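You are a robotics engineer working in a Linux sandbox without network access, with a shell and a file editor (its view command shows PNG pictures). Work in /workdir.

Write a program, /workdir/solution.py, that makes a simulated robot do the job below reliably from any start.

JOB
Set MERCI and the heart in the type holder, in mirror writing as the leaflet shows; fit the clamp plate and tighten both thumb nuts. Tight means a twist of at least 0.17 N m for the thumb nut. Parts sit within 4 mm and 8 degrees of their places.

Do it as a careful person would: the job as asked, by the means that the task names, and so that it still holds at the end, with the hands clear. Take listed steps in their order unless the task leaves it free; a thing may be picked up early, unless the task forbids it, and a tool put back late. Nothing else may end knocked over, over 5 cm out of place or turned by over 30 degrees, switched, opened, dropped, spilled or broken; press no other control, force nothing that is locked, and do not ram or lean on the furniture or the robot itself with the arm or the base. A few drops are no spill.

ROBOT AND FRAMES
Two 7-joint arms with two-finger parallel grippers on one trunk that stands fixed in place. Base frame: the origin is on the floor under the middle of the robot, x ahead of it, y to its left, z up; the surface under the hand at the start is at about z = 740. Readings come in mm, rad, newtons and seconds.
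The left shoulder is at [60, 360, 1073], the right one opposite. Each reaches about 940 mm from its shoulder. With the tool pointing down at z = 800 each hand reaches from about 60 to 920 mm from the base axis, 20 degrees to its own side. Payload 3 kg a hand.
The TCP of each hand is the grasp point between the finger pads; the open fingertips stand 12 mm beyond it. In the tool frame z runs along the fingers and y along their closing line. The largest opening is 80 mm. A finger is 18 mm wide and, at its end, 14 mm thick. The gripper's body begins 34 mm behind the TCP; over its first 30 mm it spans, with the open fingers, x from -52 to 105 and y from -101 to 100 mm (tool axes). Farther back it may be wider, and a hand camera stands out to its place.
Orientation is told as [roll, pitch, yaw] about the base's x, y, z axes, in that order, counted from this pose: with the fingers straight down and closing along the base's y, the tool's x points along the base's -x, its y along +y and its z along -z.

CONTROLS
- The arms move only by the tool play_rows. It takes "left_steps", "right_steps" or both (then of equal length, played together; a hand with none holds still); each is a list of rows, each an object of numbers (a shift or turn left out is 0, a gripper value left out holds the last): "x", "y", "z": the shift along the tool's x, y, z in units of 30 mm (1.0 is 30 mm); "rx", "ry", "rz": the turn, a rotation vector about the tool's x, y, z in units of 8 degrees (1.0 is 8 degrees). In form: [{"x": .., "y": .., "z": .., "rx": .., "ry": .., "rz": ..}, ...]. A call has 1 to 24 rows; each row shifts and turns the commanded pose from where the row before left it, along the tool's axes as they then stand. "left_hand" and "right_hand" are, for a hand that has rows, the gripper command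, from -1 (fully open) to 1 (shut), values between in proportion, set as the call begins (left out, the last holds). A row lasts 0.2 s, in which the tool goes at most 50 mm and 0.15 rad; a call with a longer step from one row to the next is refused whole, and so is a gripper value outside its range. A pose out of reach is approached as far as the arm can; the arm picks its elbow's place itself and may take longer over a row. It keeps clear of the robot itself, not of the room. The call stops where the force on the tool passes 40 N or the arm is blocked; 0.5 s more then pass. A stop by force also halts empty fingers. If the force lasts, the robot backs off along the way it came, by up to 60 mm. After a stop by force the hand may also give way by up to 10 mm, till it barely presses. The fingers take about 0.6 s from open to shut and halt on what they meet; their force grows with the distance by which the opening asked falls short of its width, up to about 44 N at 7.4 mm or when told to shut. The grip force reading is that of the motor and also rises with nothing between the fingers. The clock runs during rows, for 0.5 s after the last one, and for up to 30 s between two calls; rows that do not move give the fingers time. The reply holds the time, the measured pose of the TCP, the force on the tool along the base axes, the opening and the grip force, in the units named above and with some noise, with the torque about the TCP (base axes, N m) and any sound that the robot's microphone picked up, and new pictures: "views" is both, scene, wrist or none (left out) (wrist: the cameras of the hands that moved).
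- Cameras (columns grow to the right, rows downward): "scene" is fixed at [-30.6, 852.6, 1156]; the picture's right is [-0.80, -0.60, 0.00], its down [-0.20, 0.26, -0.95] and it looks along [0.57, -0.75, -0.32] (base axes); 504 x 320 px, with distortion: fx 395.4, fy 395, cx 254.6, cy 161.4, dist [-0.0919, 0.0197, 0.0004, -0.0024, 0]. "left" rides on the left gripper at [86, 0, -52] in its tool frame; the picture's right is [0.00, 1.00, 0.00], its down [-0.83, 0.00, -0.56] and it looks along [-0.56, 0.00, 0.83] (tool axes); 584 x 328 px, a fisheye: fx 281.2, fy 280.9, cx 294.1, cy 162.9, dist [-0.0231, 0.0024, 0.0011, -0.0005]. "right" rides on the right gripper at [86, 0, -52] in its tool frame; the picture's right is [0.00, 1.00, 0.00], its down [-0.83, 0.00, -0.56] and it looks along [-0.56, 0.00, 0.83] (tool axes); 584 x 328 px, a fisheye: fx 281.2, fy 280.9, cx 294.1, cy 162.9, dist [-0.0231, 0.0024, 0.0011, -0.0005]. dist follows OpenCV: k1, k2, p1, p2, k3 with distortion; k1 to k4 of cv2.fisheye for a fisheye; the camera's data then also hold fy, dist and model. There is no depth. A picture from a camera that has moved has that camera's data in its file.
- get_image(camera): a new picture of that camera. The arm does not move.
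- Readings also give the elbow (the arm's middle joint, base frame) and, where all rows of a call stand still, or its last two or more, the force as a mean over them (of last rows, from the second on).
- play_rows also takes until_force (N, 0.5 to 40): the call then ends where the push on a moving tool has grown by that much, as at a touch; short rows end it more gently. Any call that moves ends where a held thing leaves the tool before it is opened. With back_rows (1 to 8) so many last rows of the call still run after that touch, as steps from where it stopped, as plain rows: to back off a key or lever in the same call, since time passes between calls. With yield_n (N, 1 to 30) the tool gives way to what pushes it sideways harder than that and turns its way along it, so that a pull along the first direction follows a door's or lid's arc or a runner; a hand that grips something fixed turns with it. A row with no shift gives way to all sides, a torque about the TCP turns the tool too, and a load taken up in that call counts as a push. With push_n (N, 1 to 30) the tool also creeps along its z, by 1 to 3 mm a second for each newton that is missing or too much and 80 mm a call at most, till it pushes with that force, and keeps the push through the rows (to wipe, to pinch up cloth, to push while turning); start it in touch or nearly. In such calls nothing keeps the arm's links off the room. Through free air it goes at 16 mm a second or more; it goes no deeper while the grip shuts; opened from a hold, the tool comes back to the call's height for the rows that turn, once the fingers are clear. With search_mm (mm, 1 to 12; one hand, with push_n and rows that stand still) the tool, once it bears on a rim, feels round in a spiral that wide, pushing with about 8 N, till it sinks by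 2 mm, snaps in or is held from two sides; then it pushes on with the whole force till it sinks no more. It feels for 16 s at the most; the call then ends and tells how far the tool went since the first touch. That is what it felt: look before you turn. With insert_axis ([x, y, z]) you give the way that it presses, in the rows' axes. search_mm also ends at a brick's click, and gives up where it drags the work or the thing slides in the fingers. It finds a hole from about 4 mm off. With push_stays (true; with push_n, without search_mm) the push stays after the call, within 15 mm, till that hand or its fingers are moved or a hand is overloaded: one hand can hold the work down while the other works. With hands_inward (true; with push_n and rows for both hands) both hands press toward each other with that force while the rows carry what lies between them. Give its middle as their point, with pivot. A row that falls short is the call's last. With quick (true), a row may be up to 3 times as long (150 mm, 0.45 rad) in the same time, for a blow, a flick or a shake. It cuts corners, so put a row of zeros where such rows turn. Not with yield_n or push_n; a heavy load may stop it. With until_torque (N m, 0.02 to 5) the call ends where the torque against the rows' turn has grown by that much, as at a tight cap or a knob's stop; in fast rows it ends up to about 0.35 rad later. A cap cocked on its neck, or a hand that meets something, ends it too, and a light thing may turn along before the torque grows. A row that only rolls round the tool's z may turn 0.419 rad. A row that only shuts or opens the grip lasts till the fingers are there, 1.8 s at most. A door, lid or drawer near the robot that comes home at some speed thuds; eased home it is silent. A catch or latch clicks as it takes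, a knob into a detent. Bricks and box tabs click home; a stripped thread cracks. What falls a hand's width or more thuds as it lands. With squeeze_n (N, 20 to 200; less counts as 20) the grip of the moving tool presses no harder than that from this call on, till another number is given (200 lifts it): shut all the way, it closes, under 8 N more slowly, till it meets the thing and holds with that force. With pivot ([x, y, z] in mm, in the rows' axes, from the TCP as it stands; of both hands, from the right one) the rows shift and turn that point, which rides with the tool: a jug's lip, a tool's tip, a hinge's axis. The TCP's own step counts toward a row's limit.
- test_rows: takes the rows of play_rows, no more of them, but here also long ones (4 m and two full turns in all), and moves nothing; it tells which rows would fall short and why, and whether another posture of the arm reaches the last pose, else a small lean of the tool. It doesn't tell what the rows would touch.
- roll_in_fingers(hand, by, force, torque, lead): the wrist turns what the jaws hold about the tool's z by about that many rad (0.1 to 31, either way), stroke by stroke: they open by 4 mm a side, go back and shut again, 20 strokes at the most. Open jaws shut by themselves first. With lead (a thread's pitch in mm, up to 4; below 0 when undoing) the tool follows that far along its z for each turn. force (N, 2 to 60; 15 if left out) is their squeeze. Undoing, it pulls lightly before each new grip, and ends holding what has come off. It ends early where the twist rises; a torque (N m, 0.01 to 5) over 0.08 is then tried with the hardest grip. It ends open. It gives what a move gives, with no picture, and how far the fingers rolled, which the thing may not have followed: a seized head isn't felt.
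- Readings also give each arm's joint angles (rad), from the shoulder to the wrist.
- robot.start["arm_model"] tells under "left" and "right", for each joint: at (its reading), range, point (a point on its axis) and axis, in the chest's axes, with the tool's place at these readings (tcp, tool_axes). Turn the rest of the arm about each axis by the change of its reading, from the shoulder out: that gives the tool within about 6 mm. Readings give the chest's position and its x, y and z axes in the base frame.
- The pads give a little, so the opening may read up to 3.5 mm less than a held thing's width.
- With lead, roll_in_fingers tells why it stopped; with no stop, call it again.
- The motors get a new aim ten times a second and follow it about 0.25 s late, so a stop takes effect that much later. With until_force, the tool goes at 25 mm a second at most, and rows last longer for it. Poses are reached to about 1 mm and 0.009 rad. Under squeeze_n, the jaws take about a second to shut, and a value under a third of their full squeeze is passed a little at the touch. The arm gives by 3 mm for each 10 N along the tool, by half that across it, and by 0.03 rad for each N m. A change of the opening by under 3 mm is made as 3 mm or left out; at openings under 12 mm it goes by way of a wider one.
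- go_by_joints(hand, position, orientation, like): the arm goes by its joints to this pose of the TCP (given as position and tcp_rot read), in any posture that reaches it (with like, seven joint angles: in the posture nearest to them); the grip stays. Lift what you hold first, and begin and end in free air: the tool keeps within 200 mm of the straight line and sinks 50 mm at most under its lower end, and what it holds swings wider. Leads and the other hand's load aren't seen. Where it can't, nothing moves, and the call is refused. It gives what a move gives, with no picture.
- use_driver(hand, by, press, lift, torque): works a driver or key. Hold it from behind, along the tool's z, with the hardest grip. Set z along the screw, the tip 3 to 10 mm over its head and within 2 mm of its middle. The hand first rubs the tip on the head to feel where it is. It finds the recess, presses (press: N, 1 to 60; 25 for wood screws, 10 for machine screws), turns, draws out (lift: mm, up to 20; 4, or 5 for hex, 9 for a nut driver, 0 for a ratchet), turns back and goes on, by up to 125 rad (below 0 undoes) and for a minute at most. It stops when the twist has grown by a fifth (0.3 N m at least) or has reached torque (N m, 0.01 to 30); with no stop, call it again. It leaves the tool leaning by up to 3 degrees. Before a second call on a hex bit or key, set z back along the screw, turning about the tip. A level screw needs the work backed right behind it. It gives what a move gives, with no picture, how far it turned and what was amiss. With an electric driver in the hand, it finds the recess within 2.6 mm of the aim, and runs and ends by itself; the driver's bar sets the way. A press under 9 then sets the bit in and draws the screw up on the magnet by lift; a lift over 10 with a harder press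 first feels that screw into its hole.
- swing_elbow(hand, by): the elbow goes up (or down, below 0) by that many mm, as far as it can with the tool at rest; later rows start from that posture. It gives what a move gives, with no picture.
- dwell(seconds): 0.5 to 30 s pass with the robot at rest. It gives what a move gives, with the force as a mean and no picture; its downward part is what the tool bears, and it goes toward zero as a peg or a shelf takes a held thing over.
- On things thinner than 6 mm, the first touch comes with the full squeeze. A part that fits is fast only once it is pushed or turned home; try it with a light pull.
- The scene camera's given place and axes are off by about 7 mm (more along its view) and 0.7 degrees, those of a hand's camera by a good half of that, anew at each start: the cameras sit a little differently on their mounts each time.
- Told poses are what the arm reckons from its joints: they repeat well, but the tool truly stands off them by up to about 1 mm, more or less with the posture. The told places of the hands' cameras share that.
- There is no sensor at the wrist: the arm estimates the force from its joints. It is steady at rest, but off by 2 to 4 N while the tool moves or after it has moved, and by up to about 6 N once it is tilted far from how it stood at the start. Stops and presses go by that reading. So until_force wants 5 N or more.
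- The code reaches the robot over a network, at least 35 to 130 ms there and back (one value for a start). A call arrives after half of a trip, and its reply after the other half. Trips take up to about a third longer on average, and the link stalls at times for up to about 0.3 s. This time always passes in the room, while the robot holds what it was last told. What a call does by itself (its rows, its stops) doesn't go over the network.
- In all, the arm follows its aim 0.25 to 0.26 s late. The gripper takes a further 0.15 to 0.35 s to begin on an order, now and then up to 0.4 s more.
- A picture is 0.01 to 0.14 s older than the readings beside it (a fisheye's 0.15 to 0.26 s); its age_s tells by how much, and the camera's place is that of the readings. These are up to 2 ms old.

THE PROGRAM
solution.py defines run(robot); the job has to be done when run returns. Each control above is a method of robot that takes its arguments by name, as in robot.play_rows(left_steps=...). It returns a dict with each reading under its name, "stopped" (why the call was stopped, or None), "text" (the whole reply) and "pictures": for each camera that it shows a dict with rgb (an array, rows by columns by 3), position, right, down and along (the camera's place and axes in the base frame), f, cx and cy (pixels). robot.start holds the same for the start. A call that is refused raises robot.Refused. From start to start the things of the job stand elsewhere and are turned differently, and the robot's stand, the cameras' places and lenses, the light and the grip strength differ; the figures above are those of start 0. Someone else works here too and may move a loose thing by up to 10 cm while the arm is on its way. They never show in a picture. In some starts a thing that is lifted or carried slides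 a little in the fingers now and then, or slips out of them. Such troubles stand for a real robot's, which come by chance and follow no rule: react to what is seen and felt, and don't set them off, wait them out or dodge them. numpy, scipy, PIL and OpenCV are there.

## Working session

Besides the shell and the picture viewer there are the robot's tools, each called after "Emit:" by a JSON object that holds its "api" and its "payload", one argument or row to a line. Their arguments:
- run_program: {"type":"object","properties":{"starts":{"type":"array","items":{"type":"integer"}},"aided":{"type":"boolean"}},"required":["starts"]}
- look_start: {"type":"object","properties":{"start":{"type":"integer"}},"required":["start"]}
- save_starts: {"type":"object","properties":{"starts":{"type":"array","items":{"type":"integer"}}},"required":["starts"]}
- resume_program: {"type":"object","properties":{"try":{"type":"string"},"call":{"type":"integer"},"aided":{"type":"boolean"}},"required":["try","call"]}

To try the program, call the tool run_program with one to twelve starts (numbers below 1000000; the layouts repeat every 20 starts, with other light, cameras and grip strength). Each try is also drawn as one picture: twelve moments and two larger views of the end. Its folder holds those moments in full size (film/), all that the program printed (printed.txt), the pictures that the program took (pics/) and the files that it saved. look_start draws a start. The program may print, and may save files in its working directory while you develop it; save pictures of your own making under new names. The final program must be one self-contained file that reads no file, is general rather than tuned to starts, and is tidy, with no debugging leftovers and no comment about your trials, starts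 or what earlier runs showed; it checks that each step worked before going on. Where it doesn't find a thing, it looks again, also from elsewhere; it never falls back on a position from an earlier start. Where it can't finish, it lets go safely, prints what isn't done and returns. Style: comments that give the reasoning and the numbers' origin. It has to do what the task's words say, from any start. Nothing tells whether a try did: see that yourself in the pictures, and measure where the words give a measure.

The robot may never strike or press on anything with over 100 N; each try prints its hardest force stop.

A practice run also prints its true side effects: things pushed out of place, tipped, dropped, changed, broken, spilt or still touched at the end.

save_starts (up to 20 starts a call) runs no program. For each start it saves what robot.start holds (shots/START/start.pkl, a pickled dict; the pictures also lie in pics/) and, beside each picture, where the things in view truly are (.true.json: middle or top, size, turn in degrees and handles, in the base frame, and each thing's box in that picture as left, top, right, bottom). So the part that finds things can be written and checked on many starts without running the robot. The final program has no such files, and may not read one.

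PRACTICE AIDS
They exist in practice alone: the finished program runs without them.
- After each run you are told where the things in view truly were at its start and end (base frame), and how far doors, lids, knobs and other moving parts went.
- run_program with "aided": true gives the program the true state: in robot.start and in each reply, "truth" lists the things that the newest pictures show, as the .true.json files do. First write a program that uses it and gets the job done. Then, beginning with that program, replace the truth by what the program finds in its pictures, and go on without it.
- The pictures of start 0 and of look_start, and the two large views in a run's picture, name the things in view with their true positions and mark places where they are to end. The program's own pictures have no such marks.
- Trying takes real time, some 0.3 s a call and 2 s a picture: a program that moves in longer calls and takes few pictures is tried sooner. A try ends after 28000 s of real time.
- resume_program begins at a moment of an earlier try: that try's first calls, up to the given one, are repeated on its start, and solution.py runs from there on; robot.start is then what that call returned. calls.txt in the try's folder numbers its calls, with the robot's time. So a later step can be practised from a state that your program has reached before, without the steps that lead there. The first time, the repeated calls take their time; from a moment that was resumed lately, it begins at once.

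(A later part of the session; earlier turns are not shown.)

```bash
cd /workdir && cat src/35_parts.py src/40_arm.py
```

```text
# ----------------------------------------------------------------------------- stamps and nuts

# A stamp's x runs across its letter and y up the letter. It stands on a foot 24 mm deep; its body is 18 mm deep.
WIDTHS = {"M": 19.0, "E": 12.0, "R": 14.0, "C": 15.5, "I": 11.0, "heart": 21.0, "A": 18.0, "L": 10.0}
FOOT, FACE, LETTER_TOP = 8.0, 27.5, 29.0
NUT_RADIUS, NUT_HEIGHT = 12.0, 11.0

# The middle lines of the strokes, 2.5 mm wide, as they show on the faces: mirrored.
STROKES = {
    "M": [[(-7.2, -6.4), (-7.2, 6.4), (0, -2.4), (7.2, 6.4), (7.2, -6.4)]],
    "E": [[(-4, 6.4), (4, 6.4), (4, -6.4), (-4, -6.4)], [(4, 0), (-2.6, 0)]],
    "R": [[(4.7, -6.4), (4.7, 6.4), (-1.5, 6.4), (-3.7, 5.2), (-4.5, 2.8), (-3.7, 0.6), (-1.5, -0.5), (4.7, -0.5)],
          [(-0.5, -0.5), (-4.7, -6.4)]],
    "C": [[(6 * np.cos(a) - 0.4, 6.4 * np.sin(a)) for a in np.radians(range(-140, 141, 20))]],
    "I": [[(0, -6.4), (0, 6.4)], [(-2.7, 6.4), (2.7, 6.4)], [(-2.7, -6.4), (2.7, -6.4)]],
    "heart": [[(side * x, y) for x, y in ((0, -5.6), (5.8, 0.3), (7, 2.7), (6.2, 5.3), (4, 6.4), (2.2, 5.7), (0, 3.2))]
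              for side in (1, -1)],
    "A": [[(-6.7, -6.4), (0, 6.4), (6.7, -6.4)], [(-4, -2), (4, -2)]],
    "L": [[(2.2, 6.4), (2.2, -6.4), (-2.8, -6.4)]],
}


def stamp_shape(half):
    foot, ledge, waist, face = (rectangle(half, *size) for size in ((12, 0), (12, FOOT), (9, FOOT), (9, FACE)))
    return Shape([Box((-half, half), (-12, 12), (0, FOOT)), Box((-half, half), (-9, 9), (FOOT, FACE))],
                 [foot, ledge, face, *zip(foot[1:], ledge[1:]), *zip(waist[1:], face[1:])], 1.5)


SHAPES = {kind: stamp_shape(width / 2) for kind, width in WIDTHS.items()}
SHAPES["nut"] = Shape([Box((-11.5, 11.5), (-4.8, 4.8), (0, NUT_HEIGHT), frame(yaw=yaw)) for yaw in (0, 45, 90, 135)],
                      [circle(NUT_RADIUS, 0), circle(NUT_RADIUS, NUT_HEIGHT), circle(3, NUT_HEIGHT)], 1.2,
                      hulls=[np.vstack([circle(NUT_RADIUS, 0), circle(NUT_RADIUS, NUT_HEIGHT)])])
SHAPES["plate"] = PLATE


def marking(kind):
    """Points on a thing's top and how bright each should be: a cream letter on black, or a nut's dark hole."""
    scale, half = 10, 12
    canvas = np.zeros((2 * half * scale,) * 2, np.uint8)
    x, y = np.indices(canvas.shape)[::-1] / scale - half
    if kind == "nut":
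        canvas[np.hypot(x, y) > 3] = 255
        inside, z = np.hypot(x, y) < 7, NUT_HEIGHT
    else:
        lines = [np.int32(np.round(scale * (np.array(line) + half))) for line in STROKES[kind]]
        cv2.polylines(canvas, lines, False, 255, int(2.5 * scale))
        if kind == "heart":
            cv2.fillPoly(canvas, lines, 255)
        inside, z = (np.abs(x) < WIDTHS[kind] / 2 - 0.4) & (np.abs(y) < 8.6), LETTER_TOP - 0.6
    chosen = inside & (np.indices(canvas.shape) % 6 == 0).all(0)
    return np.c_[x[chosen], y[chosen], np.full(chosen.sum(), z)], cv2.GaussianBlur(canvas, (0, 0), 0.5 * scale)[chosen] / 255


MARKINGS = {kind: marking(kind) for kind in [*WIDTHS, "nut"]}


class Patch:
    """The piece of a view round a place, to compare stamps and nuts with. Known neighbours count neither way."""

    def __init__(self, view, place, neighbours):
        self.view, self.origin, self.to_camera = view, view.origin, inverse(view.camera)
        self.scale = view.eye.focal[0] / np.linalg.norm(place - view.origin)
        half = int(34 * self.scale)
        self.corner = np.round(view.project(place)) - half
        self.pixels = self.corner + np.indices((2 * half + 1,) * 2).T
        behind = apply(view.camera, 1000 * view.eye.rays(self.pixels))
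        self.shown = sample(view.part, self.pixels)
        self.face = np.dstack([sample(view.tones, self.pixels)[..., 0], view.sees(behind)]).astype(np.float32)
        # Brass that glares is bleached, so what is overexposed tells nothing either.
        glare = (sample(view.rgb[..., 0], self.pixels) > 248) & (self.shown < 0.9)
        self.seen = view.sees(behind, neighbours) & ~glare
        self.gain = ((2 * self.shown - 1) * self.seen).astype(np.float32)

    def project(self, pose, points):
        return self.view.eye.pixels(apply(self.to_camera @ pose, points)) - self.corner

    def middle(self, place):
        """The middle of the blot nearest to a place."""
        pixel = self.view.project(place)
        for _ in range(6):
            weights = self.shown * self.seen * (np.linalg.norm(self.pixels - pixel, axis=-1) < 19 * self.scale) + 1e-6
            pixel = np.tensordot(weights, self.pixels, 2) / weights.sum()
        return pixel

    def outline(self, kind, pose):
        mask = np.zeros(self.gain.shape, np.uint8)
        shape = SHAPES[kind]
        # Blur widens a blot by about 3 %.
        for corners in self.project(pose, shape.middle + 1.03 * (shape.hulls - shape.middle)):
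            cv2.fillConvexPoly(mask, cv2.convexHull(np.int32(16 * corners)), 1, cv2.LINE_4, 4)
        return mask

    def covered(self, kind, pose):
        """What an outline covers of the blot, less what it covers of the background; a part shows about 500 mm2."""
        return float(np.vdot(self.gain, self.outline(kind, pose))) / self.scale ** 2 / 500

    def likeness(self, kind, pose):
        """Shared over joint area of an outline and of the blot in and just round it."""
        inside = self.outline(kind, pose)
        near = cv2.dilate(inside, np.ones((int(8 * self.scale) | 1,) * 2))
        return np.sum(self.shown * self.seen * inside) / (np.sum(np.maximum(self.shown, inside) * self.seen * near) + 1)

    def marked(self, kind, pose):
        """Correlation of a thing's marking with what shows there, and how squarely the camera sees that."""
        facing = ramp(unit(self.origin - apply(pose, (0, 0, FACE / 2))) @ pose[:3, 2], 0.5, 0.7)
        points, bright = MARKINGS[kind]
        shown, weights = sample(self.face, self.project(pose, points)).T
        if not facing or weights.mean() < 0.5:
            return 0.0, 0.0
        a, b = (values - values @ weights / weights.sum() for values in (shown, bright))
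        return (a * b) @ weights / np.sqrt((a * a) @ weights * ((b * b) @ weights) + 1e-9), facing


def marking_match(kind, pose, patches):
    values, weights = np.array([patch.marked(kind, pose) for patch in patches]).T
    return values @ weights / max(1, weights.sum())


def coverage(kind, pose, patches):
    return sum(patch.covered(kind, pose) for patch in patches) / len(patches)


def merit(kind, pose, patches):
    """Outline and marking together. The square keeps chance matches of a marking, up to 0.4, from counting much."""
    marked = marking_match(kind, pose, patches)
    return coverage(kind, pose, patches) + 0.5 * marked * abs(marked)


# Which shifts and turns are free, along and about x, y and z.
ALL, SLIDING, LEVEL = (1, 1, 1, 1, 1, 1), (1, 1, 0, 0, 0, 1), (1, 1, 1, 0, 0, 1)


def climb(score, kind, pose, patches, sizes, free=ALL, axes=np.eye(4)):
    """Shift and turn a thing along the free ones of some axes, in steps of the given sizes, while its score grows."""
    best = score(kind, pose, patches)
    own = np.kron(np.eye(2), axes[:3, :3].T @ pose[:3, :3])
    # It turns about its middle or about its top; the latter keeps a marking that fits in place.
    middle = SHAPES[kind].middle
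    for size in sizes:
        moves = [frame(pivot) @ nudge(sign * step) @ frame(-pivot)
                 for step in np.diag([size] * 3 + [size / 14] * 3)[np.array(free, bool)] @ own for sign in (1, -1)
                 for pivot in ([middle, 2 * middle] if step[3:].any() else [middle])]
        for _ in range(8):
            before = best
            for move in moves:
                value = score(kind, pose @ move, patches)
                if value > best:
                    best, pose = value, pose @ move
            if best - before < 1e-3:
                break
    return best, kind, pose


def rested(kind, pose):
    """The nearest pose, with the same middle, in which a thing can rest on level ground."""
    # On its front or back a stamp is tilted by 8 degrees, since its foot stands out.
    sides = circle(1, 0) if kind == "nut" else [(1, 0, 0), (-1, 0, 0), (0, 0.99, -0.14), (0, -0.99, -0.14)]
    up = max(np.vstack([UP, -UP, sides]) @ pose[:3, :3].T, key=lambda way: way[2])
    middle = apply(pose, SHAPES[kind].middle)
    turn = unit(np.cross(up, UP)) * np.arccos(min(1, up[2] / np.linalg.norm(up)))
    return frame(middle) @ nudge(np.r_[0, 0, 0, turn]) @ frame(-middle) @ pose


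class Part:
    """A loose thing with its pose and the close views that it was found in."""

    def __init__(self, kind, pose, views=()):
        self.kind, self.pose, self.views = kind, pose, list(views)
        self.shape = SHAPES[kind]
        self.likeness = self.marked = 0.0

    @property
    def centre(self):
        return apply(self.pose, self.shape.middle)

    @property
    def bottom(self):
        return apply(self.pose, self.shape.hulls)[..., 2].min()

    @property
    def named(self):
        """Whether its kind is certain. The outline of a stamp that hides its face tells only about how wide it is."""
        return self.kind not in WIDTHS or self.marked > 0.65

    def boxes(self, grown=0.0):
        return self.shape.at(self.pose, grown)

    def refit(self, views, neighbours, free=SLIDING, axes=np.eye(4)):
        """Correct the pose along the free axes, and tell whether the views show the thing there."""
        if self.kind == "plate":
            self.pose, self.likeness = align(PLATE, self.pose, views, np.where(free, ANYHOW, 1e-5), (14, 9, 5, 3, 2), neighbours)
            return self.likeness > 0.6
        patches = [Patch(view, self.centre, neighbours) for view in views]
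        _, _, self.pose = climb(merit, self.kind, self.pose, patches, (1.6, 0.8, 0.4, 0.2), free, axes)
        self.likeness = min(patch.likeness(self.kind, self.pose) for patch in patches)
        self.marked = marking_match(self.kind, self.pose, patches)
        return self.likeness > 0.8 or (self.likeness > 0.6 and self.marked > 0.65)

    def settle(self, levels, neighbours):
        """Put a thing that is nearly on one of the levels exactly on it; two views tell height only to 2 mm."""
        lift = min(np.array(levels) - self.bottom, key=abs)
        self.pose = frame((0, 0, lift if abs(lift) < 3.1 else 0)) @ self.pose
        return self.refit(self.views, neighbours)


def meeting_point(patches, place):
    """The point nearest to the rays through the blot's middle in all views."""
    normal, side = 0.01 * np.eye(3), 0.01 * place
    for patch in patches:
        ray = patch.view.camera[:3, :3] @ patch.view.eye.rays(patch.middle(place))
        across = np.eye(3) - np.outer(ray, ray)
        normal, side = normal + across, side + across @ patch.origin
    return np.linalg.solve(normal, side)


def best_of(entries, count):
    return sorted(entries, key=lambda entry: -entry[0])[:count]


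def recognise(views, place, neighbours):
    """The stamp or nut near a place that best explains two or more close views.

    A narrow, a middling and a wide stamp are tried on their foot, side, front and face, and a nut flat and
    on its rim, each at every turn. Into the outlines that fit best go all letters, both ways round.
    """
    patches = [Patch(view, place, neighbours) for view in views]
    centre = meeting_point(patches, place)

    def turned(kinds, rest, yaws):
        poses = [(kind, frame(centre, yaw) @ rest @ frame(-SHAPES[kind].middle)) for kind in kinds for yaw in yaws]
        return best_of([(coverage(kind, pose, patches), kind, pose) for kind, pose in poses], 1)[0][1:]

    outlines = [climb(coverage, *turned(("I", "C", "heart"), rest, range(first, first + 90, 15)), patches, (1.6, 0.8))
                for rest, period in ((frame(), 180), (frame(pitch=90), 360), (frame(roll=98), 360), (frame(roll=180), 180))
                for first in range(0, period, 90)]
    fits = [climb(merit, *turned(["nut"], rest, range(0, 180, 15)), patches, (1.6, 0.8)) for rest in (frame(), frame(roll=90))]
    for _, _, pose in best_of(outlines, 3):
        fits += [climb(merit, kind, pose @ frame(yaw=yaw), patches, (1.0,), LEVEL, pose)
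                 for kind in WIDTHS for yaw in (0, 180)]
    fits = [climb(merit, *fit[1:], patches, (1.6, 0.8, 0.4)) for fit in best_of(fits, 5)]
    # Most things rest flat; one is taken to lean on something only where that fits clearly better.
    resting = [climb(merit, kind, rested(kind, pose), patches, (1.6, 0.8, 0.4), LEVEL) for _, kind, pose in fits]
    _, kind, pose = best_of(resting + [(value - 0.06, kind, pose) for value, kind, pose in fits], 1)[0]
    if kind == "nut" and pose[2, 2] < 0:
        pose = pose @ frame((0, 0, NUT_HEIGHT), roll=180)
    return Part(kind, pose, views)

# ----------------------------------------------------------------------------- the arms

# The hand in tool axes, from its description and from its outline in the other hand's camera.
FINGERTIP = 12.0
HAND_BODY = [
    Box((-24, 24), (-102, 102), (-155, -34)),
    Box((-52, -30), (-16, 16), (-80, -44)),                                     # housing opposite the camera
    Box((-13, 13), (-14, 14), (-13, 13), frame((92, 0, -64), pitch=-34)),       # camera
    Box((26, 80), (-6, 6), (-98, -66)),                                         # its stalk
]
HAND_POINTS = np.vstack([box.surface(12) for box in HAND_BODY])


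def finger_boxes(gap):
    """Both fingers at an opening: 14.5 mm thick at the tip, spreading to 27 mm at the root."""
    boxes = []
    for half_width, inner, outer, z in ((9, 0, 14.5, (-8, FINGERTIP)), (10, 8, 20, (-16, -8)), (11, 8, 27, (-34, -16))):
        for side in (-1, 1):
            boxes.append(Box((-half_width, half_width), sorted(side * (gap / 2 + np.array([inner, outer]))), z))
    return boxes


def hand_points(gap, load=()):
    """Points on the hand, its fingers and the boxes (in tool axes) that it carries."""
    return np.vstack([HAND_POINTS] + [box.surface(4.5) for box in finger_boxes(gap)]
                     + [box.surface(8) for box in load])


def between(a, b, shift, turn):
    """Waypoints from just after a up to b, at most shift mm and turn degrees apart."""
    count = max(1, int(np.ceil(max(np.linalg.norm(b[:3] - a[:3]) / shift, np.linalg.norm(b[3:] - a[3:]) / turn))))
    return [a + (b - a) * i / count for i in range(1, count + 1)]


def along_path(start, path, shift, turn):
    ways = []
    for a, b in zip([start] + list(path), path):
        ways += between(a, b, shift, turn)
    return ways


def rows_through(start, ways):
    """play_rows steps (units of 30 mm and 8 degrees, in tool axes) that lead through waypoints."""
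    rows, last = [], tool_frame(start)
    for way in ways:
        pose = tool_frame(way)
        step = inverse(last) @ pose
        turn = Rotation.from_matrix(step[:3, :3]).as_rotvec(degrees=True)
        rows.append(dict(zip(("x", "y", "z", "rx", "ry", "rz"), np.r_[step[:3, 3] / 30, turn / 8].tolist())))
        last = pose
    return rows


def raised(way, by):
    return way + [0, 0, by, 0, 0, 0]


def turned(way, by):
    return way + [0, 0, 0, by, 0, 0]


def lifted(way, points, extra=0.0):
    """A waypoint raised till the hand's points pass over all but the leaflets: a stamp in the holder is 41 mm high."""
    return raised(way, max(0, TABLE + 48 + extra - apply(tool_frame(way), points)[:, 2].min()))


class Arm:
    """One arm: its readings, its motions and its camera."""

    # Link lengths from arm_model: shoulder to elbow, elbow to wrist, wrist to the hand's axis, and on to the TCP.
    UPPER, FOREARM, CRANK, HAND = 326.6, 392.8, 88.0, 207.0
    FOREARM_BEND = np.arctan2(82.5, 384)
    MAX_ROWS = 24

    def __init__(self, robot, side):
        self.robot, self.side, self.reply = robot, side, robot.start
        self.sign = 1 if side == "left" else -1
        model = robot.start["arm_model"][side]
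        self.shoulder = np.array(robot.start["chest position"]) + model["point"][0]
        self.twist_range = np.degrees(model["range"][6])
        self.aim = waypoint(self.pose)
        self.opening = 80.0
        self.load = []
        self.eye = Eye(self.pose, robot.start["pictures"][side])
        self.calibrated = False

    def reading(self, name):
        return np.array(self.reply[f"{self.side}_{name}"])

    @property
    def pose(self):
        roll, pitch, yaw = np.degrees(self.reading("tcp_rot"))
        return tool_frame(np.r_[self.reading("position"), yaw, pitch, roll])

    @property
    def where(self):
        return waypoint(self.pose, self.aim[3])

    @property
    def gap(self):
        return float(self.reading("finger_gap"))

    @property
    def points(self):
        return hand_points(self.gap, self.load)

    def mirrored(self, way):
        """This arm's counterpart of a waypoint of the left arm."""
        return np.array(way, float) * (1, self.sign, 1, self.sign, 1, self.sign)

    # -- what the arm can reach

    def posture(self, way):
        """Elbow, wrist, wrist bend and last joint's angle with the elbow up, which the arm prefers."""
        pose = tool_frame(way)
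        axis = pose[:3, 2]
        head = pose[:3, 3] - self.HAND * axis
        back = (self.shoulder - head) * [1, 1, 0]
        for _ in range(4):
            back = unit(back - (back @ axis) * axis)
            wrist = head + self.CRANK * back
            span = np.linalg.norm(wrist - self.shoulder)
            out = (wrist - self.shoulder) / span
            over = unit(UP - out[2] * out)
            angle = np.arccos(np.clip((span ** 2 + self.FOREARM ** 2 - self.UPPER ** 2)
                                      / (2 * span * self.FOREARM), -1, 1))
            forearm = np.cos(angle + self.FOREARM_BEND) * out - np.sin(angle + self.FOREARM_BEND) * over
            # The small second term keeps the wrist's hinge defined where hand and forearm line up.
            hinge = np.cross(forearm, axis)
            plane = np.cross(over, out)
            hinge = unit(hinge * np.sign(hinge @ plane) + 0.1 * plane)
            back = np.cross(hinge, axis)
        elbow = wrist - self.FOREARM * (np.cos(angle) * out - np.sin(angle) * over)
        bend = np.degrees(np.arctan2(-forearm @ back, forearm @ axis))
        twist = -np.degrees(np.arctan2(np.cross(back, pose[:3, 0]) @ axis, back @ pose[:3, 0]))
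        rough = way[3] - self.bearing(way)
        return elbow, wrist, bend, self.sign * (rough + wrap(twist - rough))

    def bearing(self, way):
        return np.degrees(np.arctan2(way[1] - self.shoulder[1], way[0] - self.shoulder[0]))

    def strain(self, way):
        """0 for an easy pose, over 1 where the elbow would have to swing far out, infinite out of reach."""
        _, wrist, bend, twist = self.posture(way)
        span = np.linalg.norm(wrist - self.shoulder)
        spare = min(twist - self.twist_range[0], self.twist_range[1] - twist)
        # The elbow is straight at a span of 719 mm and folded to its stop at 213 mm.
        if not 140 < span < 705 or spare < -15 or bend < -30:
            return np.inf
        return max(0, (span - 660) / 60) + max(0, (290 - span) / 70) + max(0, (20 - spare) / 20) \
            + max(0, (15 - bend) / 20)

    def ways_for(self, pose):
        """The waypoints, a whole turn apart, that give a tool pose; the easiest first."""
        way = waypoint(pose)
        ways = [turned(way, by) for by in (-360, 0, 360)]
        ways = [(self.strain(w), i, w) for i, w in enumerate(ways) if abs(w[3] - self.bearing(w)) < 260]
        return [w for strain, _, w in sorted(ways) if strain < np.inf]

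    def clearance(self, ways, obstacles, points, give_up=0.0):
        """Least distance of the hand's points, the wrist and the forearm from the obstacles."""
        least = np.inf
        for way in ways:
            pose = tool_frame(way)
            elbow, wrist, _, _ = self.posture(way)
            hand = apply(pose, points)
            # The links are about 50 mm in radius; 10 mm more allow for another place of the elbow.
            links = np.vstack([apply(pose, [(0, 0, -z) for z in (160, 207, 245)]), np.linspace(wrist, elbow, 6)])
            for box in obstacles:
                least = min(least, box.distance(links).min() - 60)
                if box.distance(way[:3]) < 200:
                    least = min(least, box.distance(hand).min())
            if least < give_up:
                break
        return least

    def reaches(self, path):
        """Ask the robot whether it can follow a path from here, clear of itself."""
        rows = rows_through(self.aim, along_path(self.aim, path, 400, 60))
        if len(rows) > self.MAX_ROWS:
            return False
        try:
            return "fall short" not in self.robot.test_rows(**{f"{self.side}_steps": rows})["text"]
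        except self.robot.Refused:
            return False

    def route(self, start, goal, obstacles, points):
        """Free paths to a goal, the shortest first: up, across and down, by way of one more point if need be."""
        if self.clearance([goal], obstacles, points) < 0:
            return
        options = []
        for extra in (0, 70, 160, 290):
            a, b = lifted(start, points, extra), lifted(goal, points, extra)
            options.append([a, b])
            for dx, dy in itertools.product((0, -70, 70, -150, 150), (0, -120, 120)):
                via = (a + b) / 2 + [dx, dy, 0, 0, 0, 0]
                options.append([a, via, b])
                options.append([a, np.r_[via[:3], a[3:]], np.r_[via[:3], b[3:]], b])

        def length(path):
            ways = np.array([start] + path + [goal])
            return np.linalg.norm(np.diff(ways[:, :3], axis=0), axis=1).sum() + 30 * len(path)

        allowed = max(1.0, self.strain(start), self.strain(goal)) + 0.8
        # The start itself may be a little too near to something that has been seen since.
        least = min(0, self.clearance([start], obstacles, points))
        for path in sorted(options, key=length):
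            ways = along_path(path[0], path[1:], 30, 12)
            if max(map(self.strain, ways)) <= allowed and self.clearance(ways, obstacles, points, least) >= least:
                yield [w for w, before in zip(path, [start] + path) if np.abs(w - before).max() > 0.01] + [goal]

    def path_to(self, goal, obstacles, then=()):
        """A free path from here that the robot agrees to follow, along with some further waypoints."""
        paths = self.route(self.aim, goal, obstacles, self.points)
        return next((path for path in itertools.islice(paths, 6) if self.reaches(path + list(then))), None)

    # -- motions

    def call(self, control, **arguments):
        try:
            self.reply = getattr(self.robot, control)(**arguments)
        except self.robot.Refused as refusal:
            raise Trouble(f"the robot refused a call ({refusal})")
        return self.reply["stopped"]

    def play(self, rows, **options):
        return self.call("play_rows", **{f"{self.side}_steps": rows}, **options)

    def spread(self, opening, **options):
        """Move the fingers and wait for them."""
        if opening != self.opening:
            self.opening = opening
            self.play([{}], **{f"{self.side}_hand": 1 - opening / 40}, **options)

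    def move(self, path, shift=40.0, look=False):
        """Follow waypoints through free air; with look, end at rest and return the camera's view."""
        ways = along_path(self.aim, path, shift, min(8.0, shift / 2))
        # A picture is up to 0.26 s old and the arm 0.25 s late: one more row lets both catch up.
        ways += ways[-1:] * look
        for first in range(0, len(ways), self.MAX_ROWS):
            part = ways[first:first + self.MAX_ROWS]
            last = first + self.MAX_ROWS >= len(ways)
            stopped = self.play(rows_through(self.aim, part), **({"views": "wrist"} if look and last else {}))
            self.aim = part[-1]
            miss = self.where - self.aim
            if stopped or np.linalg.norm(miss[:3]) > 6 or np.abs(miss[3:]).max() > 3:
                self.aim = self.where
                raise Trouble(f"the {self.side} arm did not get where it was sent ({stopped})")
        # The robot does not tell its commanded pose. Poses scatter evenly about it, so a running
        # mean of the misses keeps the two from drifting apart after stops.
        self.aim = self.aim + 0.25 * miss
        return View(self.eye, self.pose, self.gap, self.reply["pictures"][self.side]) if look else None

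    def follow(self, path, look=False):
        return self.move(path, 25.0 if self.load else 45.0, look)

    def go(self, goal, obstacles, look=False):
        path = self.path_to(goal, obstacles)
        if path is None:
            raise Trouble(f"the {self.side} arm has no free way")
        return self.follow(path, look)

    def press(self, goal, shift=2.0, force=6.0):
        """Creep toward a goal till something resists, and tell how far short of it the tool is.

        The force estimate wanders by up to 4 N; short rows keep the overshoot of a stop to a few N.
        """
        ways = between(self.aim, goal, shift, 3.0)
        for first in range(0, len(ways), self.MAX_ROWS):
            part = ways[first:first + self.MAX_ROWS]
            if self.play(rows_through(self.aim, part), until_force=force):
                self.aim = self.where
                break
            self.aim = part[-1]
        return float(np.linalg.norm(self.where[:3] - goal[:3]))

    def rise(self, extra=0.0, look=False):
        """Go straight up, clear of the things on the table."""
        return self.move([lifted(self.aim, self.points, extra)], 15.0, look)

    def viewpoint(self, target, distance, yaw, pitch):
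        """The tool pose at which the camera looks straight at a target from a distance."""
        pose = tool_frame([0, 0, 0, yaw, pitch, 0])
        pose[:3, 3] = target - apply(pose @ self.eye.mount, (0, 0, distance))
        return pose
```

```bash
cd /workdir && cat src/50_bench.py src/60_grips.py
```

```text
# ----------------------------------------------------------------------------- the table

BOARD = TABLE + 6                                       # the top of the type board and of the plate's rest
LEVELS = (TABLE, BOARD, TABLE + SLOT_FLOOR, TABLE + RIM)

# From the +x end of the slot, every letter's top toward the handle: that is the leaflet's mirror writing.
WORD = ("M", "E", "R", "C", "I", "heart")
NUTS = ("nut 1", "nut 2")
# A nut slides 4 mm over the stud's tip and then runs down a thread of 1 mm pitch to the plate.
NUT_STARTED, NUT_HOME, PITCH = STUD_TIP - 4, RIM + PLATE_THICKNESS, 1.0


def seats():
    """Where each part is to end in the holder. The letters stand close; the heart has the 3.5 mm that are left over."""
    places, end = {}, SLOT_LENGTH / 2
    for name in WORD[:-1]:
        places[name] = (end - WIDTHS[name] / 2, 0, SLOT_FLOOR)
        end -= WIDTHS[name]
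    places[WORD[-1]] = ((end - SLOT_LENGTH / 2) / 2, 0, SLOT_FLOOR)
    places["plate"] = (0, 0, RIM)
    places.update(zip(NUTS, [(x, 0, NUT_HOME) for x in (STUD_X, -STUD_X)]))
    return {name: frame(place) for name, place in places.items()}


SEATS = seats()


def distance_from(boxes, points):
    return np.min([box.distance(points) for box in boxes] + [np.full(np.shape(points)[:-1], np.inf)], 0)


def doubtful(views, points):
    """How many points may lie inside something: they show in the views, but never against the table or over a board."""
    seen, free = np.zeros((2, len(points)), bool)
    for view in views if len(points) else ():
        here, pixels = view.sees(points), view.project(points)
        seen |= here
        free |= here & (sample(view.table, pixels) + sample(view.wood, pixels) * (points[:, 2] > BOARD + 0.5) > 0.5)
    return int(np.sum(seen & ~free))


class Bench:
    """What is known of the table and of the things on it."""

    def __init__(self, views):
        self.views = views          # the latest survey
        self.holder = None
        self.fitted = {}            # the parts in the holder, by the names of their seats
        self.loose = []             # the other parts that have been recognised
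        self.spots = []             # places with something of brass that has not been looked at closely
        self.clutter = []           # and those where it was neither a stamp nor a nut
        points = grid((120, 600), (-500, 500), TABLE)
        self.front = points[0, np.argmax(np.median(chart(views, points, "table"), 0) > 0), 0]
        # The table is 700 mm deep. A wall stands behind it, and reels 60 mm high along its last 130 mm.
        self.fixtures = [Box((self.front + depth, 1500), (-1500, 1500), (0, top))
                         for depth, top in ((-10, TABLE), (555, TABLE + 70), (680, 2000))]
        self.leaflets = []
        for score, pose in match(views, grid((self.front + 250, self.front + 560), (-1150, 1150), TABLE),
                                 LEAFLET_PATTERN, np.arange(-130, -49, 2.5)):
            if score > 0.5 and all(apart(pose, other) > 400 for other in self.leaflets):
                self.leaflets.append(align(LEAFLET, pose, views, ON_LEVEL)[0])
        self.fixtures += [box for pose in self.leaflets for box in LEAFLET.at(pose, 14)]

    def area(self, z):
        return grid((self.front - 20, self.front + 600), (-800, 800), z)

    @property
    def known(self):
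        return [*self.fitted.values(), *self.loose]

    def move_holder(self, pose):
        for part in self.fitted.values():
            part.pose = pose @ inverse(self.holder) @ part.pose
        self.holder = pose

    def parts(self, but=None, grown=0.0):
        return [box for part in self.known if part is not but for box in part.boxes(grown)]

    def neighbours(self, place, but=None):
        """The boxes of known things that can show right beside a place."""
        return [box for box in self.parts(but, 0.8) + HOLDER.at(self.holder, 1.0)[1:3] if box.distance(place) < 80]

    def obstacles(self, but=None, margin=2.0):
        unknown = [Box((-16, 16), (-16, 16), (0, 36), frame((*spot[:2], TABLE))) for spot in self.spots + self.clutter]
        holder = [] if self.holder is None else HOLDER.at(self.holder, margin)
        return self.fixtures + holder + self.parts(but, margin) + unknown

    def holder_places(self):
        return [pose for _, pose in match(self.views, self.area(TABLE + 16), HOLDER_PATTERN, range(0, 360, 5))[:3]]

    def plate_places(self):
        """Where the plate may be, the likeliest first: on its rest, on the table or on top of the stamps."""
        places = [(score, frame((0, 0, z)) @ pose) for z in (RIB_TOP, 0, SLOT_FLOOR + LETTER_TOP)
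                  for score, pose in match(self.views, self.area(TABLE + z + PLATE_THICKNESS), PLATE_PATTERN, range(0, 180, 5))[:2]]
        return [pose for _, pose in best_of(places, 4)]

    def find_spots(self):
        """Forget the parts that the survey no longer shows in their place, and list the other small yellow things."""
        self.loose = [part for part in self.loose
                      if part.kind == "plate" or chart(self.views, part.centre[None, None], "part")[0, 0] > 0]
        known = HOLDER.at(self.holder)[1:3]
        known += [box for part in self.known if part.kind != "plate" for box in part.boxes()]
        radius = np.linalg.norm(grid((-27, 28), (-27, 28), 0), axis=-1)
        disc, ring = radius < 7, (radius > 20) & (radius < 28)
        kernel = (disc / disc.sum() - ring / ring.sum()).astype(np.float32) / 2
        self.spots, self.clutter = [], []
        # The lower plane cuts whatever lies on the table or on a board, the upper one what lies on the holder.
        for z, reach in ((TABLE + 10, 620), (TABLE + 27, 15)):
            points = self.area(z)
            yellow = chart(self.views, points, "yellow")
            yellow[distance_from(known, points) < 8] = -1
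            for at in peaks(cv2.filter2D(yellow, -1, kernel, borderType=cv2.BORDER_REPLICATE), 0.4, 12):
                place = points[at]
                if HOLDER.at(self.holder)[0].distance(place) < reach and distance_from(self.fixtures[1:], place) > -4 \
                        and all(np.hypot(*(place - spot)[:2]) > 17 for spot in self.spots):
                    self.spots.append(place)
        self.spots.sort(key=lambda spot: np.linalg.norm(spot - self.holder[:3, 3]))

    def free_places(self):
        """Places on the bare table with room all round for the hand, some way apart, near the holder first."""
        points = self.area(TABLE)
        things = self.obstacles()[1:] + [box for pose in self.leaflets for box in LEAFLET.at(pose, 60)]
        bare = (chart(self.views, points, "table") > 0.3) & (distance_from(things, points + 10 * UP) > 0)
        room = CELL * cv2.distanceTransform(np.pad(bare, 1).astype(np.uint8), cv2.DIST_L2, 5)[1:-1, 1:-1]
        score = np.minimum(room, 75) - 0.1 * np.linalg.norm(points - self.holder[:3, 3], axis=-1) - 1000 * (room < 42)
        places = []
        while len(places) < 10 and score.max() > -500:
            places.append(points[np.unravel_index(np.argmax(score), score.shape)])
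            score[np.linalg.norm(points - places[-1], axis=-1) < 70] = -1000
        return places

# ----------------------------------------------------------------------------- grips

# The fingers open this much wider than a thing: its place is known to about 1 mm.
PLAY = 9.0


@cache
def grip_places(kind, yaw, pitch, flush):
    """For a turn of the tool in a thing's frame: where the TCP may be, each place's cost, and the width gripped.

    A stamp is held by its body, clear of its foot. With flush, the fingers also stay behind its +x side,
    so that it can go right up to the stamp before it.
    """
    if kind in WIDTHS and yaw % 180 == 0:
        half, low, high, width = WIDTHS[kind] / 2, FOOT, FACE, 18.0
        keep_off = [(x, 0, FOOT + 2) for x in np.linspace(-half, half, 15)]
        keep_off += flush * [((half - 1.5) * np.cos(np.radians(yaw)), 0, z) for z in np.arange(FOOT, LETTER_TOP + 1)]
    else:
        half, low, high, width = {"nut": (4, 0, NUT_HEIGHT, 2 * NUT_RADIUS), "plate": (4, 0, PLATE_THICKNESS, 40.0)} \
            .get(kind) or (9, 0, FACE, WIDTHS[kind])
        keep_off = []
    places = np.array([(x, 0, z) for x in np.arange(-14, 14.1, 0.5) for z in np.arange(0, 40, 0.5)])
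    axes = (frame(pitch=pitch) @ FINGERS_DOWN)[:3, :3]

    def under_finger(points, length):
        x, _, z = np.moveaxis((np.reshape(points, (-1, 3)) @ axes)[None] - (places @ axes)[:, None], -1, 0)
        return (np.abs(x) < 9) & (z < FINGERTIP) & (z > FINGERTIP - length)

    ticks = (np.arange(10) + 0.5) / 10
    face = [(half * (2 * u - 1), 0, low + (high - low) * v) for u in ticks for v in ticks]
    area = under_finger(face, 18).mean(1) * 2 * half * (high - low)
    # 150 mm2 of pad hold any of the things safely; then the middle is best, and high is better than low.
    cost = 3 * ramp(area, 150, 0) + 0.03 * np.abs(places[:, 0]) - 0.002 * places[:, 2]
    order = [i for i in np.argsort(cost) if area[i] > 22]
    order = np.array(order)[~under_finger(keep_off, 46).any(1)[order]] if order else []
    return apply(frame(yaw=yaw), places[order]), cost[order], width


def grips(part, goal, fine):
    """Ways to hold a part as it lies and as it is to end: (cost, the part's pose, the tool's pose in its frame, width).

    Fine grips are those for the holder: fingers in front of and behind the row, and nearly upright.
    """
    yaws = (0,) if part.kind == "nut" else (0, 180) if fine or part.kind == "plate" else (0, 90, 180, 270)
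    pitches = (0, -10, 10, -20, 20) if fine or part.kind == "plate" else range(-180, 180, 4)
    # A nut is the same at every turn, the plate and the I are after half a turn.
    spins = range(0, 360, {"nut": 15, "plate": 180, "I": 180}.get(part.kind, 360))
    goal_level = Part(part.kind, goal).bottom
    # The fingertips go down to what the part rests on, or else stay above a board or the holder's rim beside it.
    levels = [part.bottom] + [level for level in (BOARD, TABLE + RIM + 1) if level > part.bottom + 1]
    for spin, yaw, pitch in itertools.product(spins, yaws, pitches):
        pose, turn = part.pose @ frame(yaw=spin), frame(yaw=yaw, pitch=pitch) @ FINGERS_DOWN
        here, there = (pose @ turn)[2, :3], (goal @ turn)[2, :3]
        # Leaning by over 53 degrees the wrist would touch the table, and far sooner about x, where the hand is wide.
        if max(here[2], there[2]) > -0.6 or abs(here[1]) > 0.55 or abs(there[1]) > 0.2:
            continue
        places, costs, width = grip_places(part.kind, yaw, pitch, fine)
        fingers = np.vstack([box.corners() for box in finger_boxes(width + PLAY)])

        def room(at, up, level):
            lowest = min((fingers @ up).min() - 1, (HAND_POINTS @ up).min() - 5)
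            return apply(at, places)[:, 2] + lowest >= level - 0.01

        fitting = [np.flatnonzero(room(goal, there, goal_level) & room(pose, here, level))[:1] for level in levels]
        for index in set(np.concatenate(fitting)):
            lean = np.degrees(np.arccos(-np.array([here[2], there[2]]).clip(-1, 1)))
            yield costs[index] + lean @ (0.02, 0.06 if fine else 0.02), pose, frame(places[index]) @ turn, width


class Plan:
    """How an arm takes a part (in a pose alike to its own) and where it puts it."""

    def __init__(self, arm, part, pose, grip, width, pick, goal, place):
        self.arm, self.part, self.pose, self.grip, self.width = arm, part, pose, grip, width
        self.pick, self.goal, self.place = pick, goal, place


def approach(way, points):
    """Where the open hand starts down to a waypoint, along its pads' plane."""
    closing = tool_frame(way)[:3, 1]
    along = UP - closing[2] * closing
    return way + np.r_[along / along[2] * max(30, lifted(way, points, 1)[2] - way[2]), 0, 0, 0]


def best_plan(bench, part, goals, fine, efforts):
    """The cheapest way to move a part to one of some goals, which differ by shift and yaw only, or None.

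    efforts gives, for each arm, a function that tells what it costs to start at a waypoint.
    """
    things = bench.obstacles(part, 0.0)[1:]

    def risk(arm, way, points, views, least):
        top = approach(way, points)
        gap = arm.clearance([way, (way + top) / 2, top], things, points, least)
        if gap < least or arm.strain(top) > 2 or arm.clearance([way], bench.fixtures[:1], HAND_POINTS) < 2 \
                or arm.clearance([top], bench.obstacles(part), points) < 0:
            return np.inf
        # The things on the other work places are lower than 33 mm.
        low = apply(tool_frame(way), points)
        low = low[(low[:, 2] < TABLE + 33) & (HOLDER.at(bench.holder)[0].distance(low) > 30)]
        return 0.4 * max(0, 4 - gap) + 0.1 * doubtful(views, low)

    picks = [(cost + effort(way), arm, pose, grip, width, way) for cost, pose, grip, width in grips(part, goals[0], fine)
             for arm, effort in efforts.items() for way in arm.ways_for(pose @ grip)]
    best, least, ends = None, 30.0, {}
    for cost, arm, pose, grip, width, pick in sorted(picks, key=lambda entry: entry[0]):
        if cost >= least:
            break
        points = hand_points(width + PLAY)
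        cost += risk(arm, pick, points, part.views, 1.5)
        if cost >= least:
            continue
        key = arm, grip.tobytes()
        if key not in ends:
            ends[key] = [(2 * arm.strain(way) + 0.005 * rank, goal, way)
                         for rank, goal in enumerate(goals) for way in arm.ways_for(goal @ grip)]
        for more, goal, place in sorted(((c + abs(way[3] - pick[3]) / 400, goal, way) for c, goal, way in ends[key]),
                                        key=lambda entry: entry[0]):
            if cost + more < least:
                total = cost + more + risk(arm, place, points, bench.views, 0.4)
                if total < least:
                    best, least = Plan(arm, part, pose, grip, width, pick, goal, place), total
    return best
```

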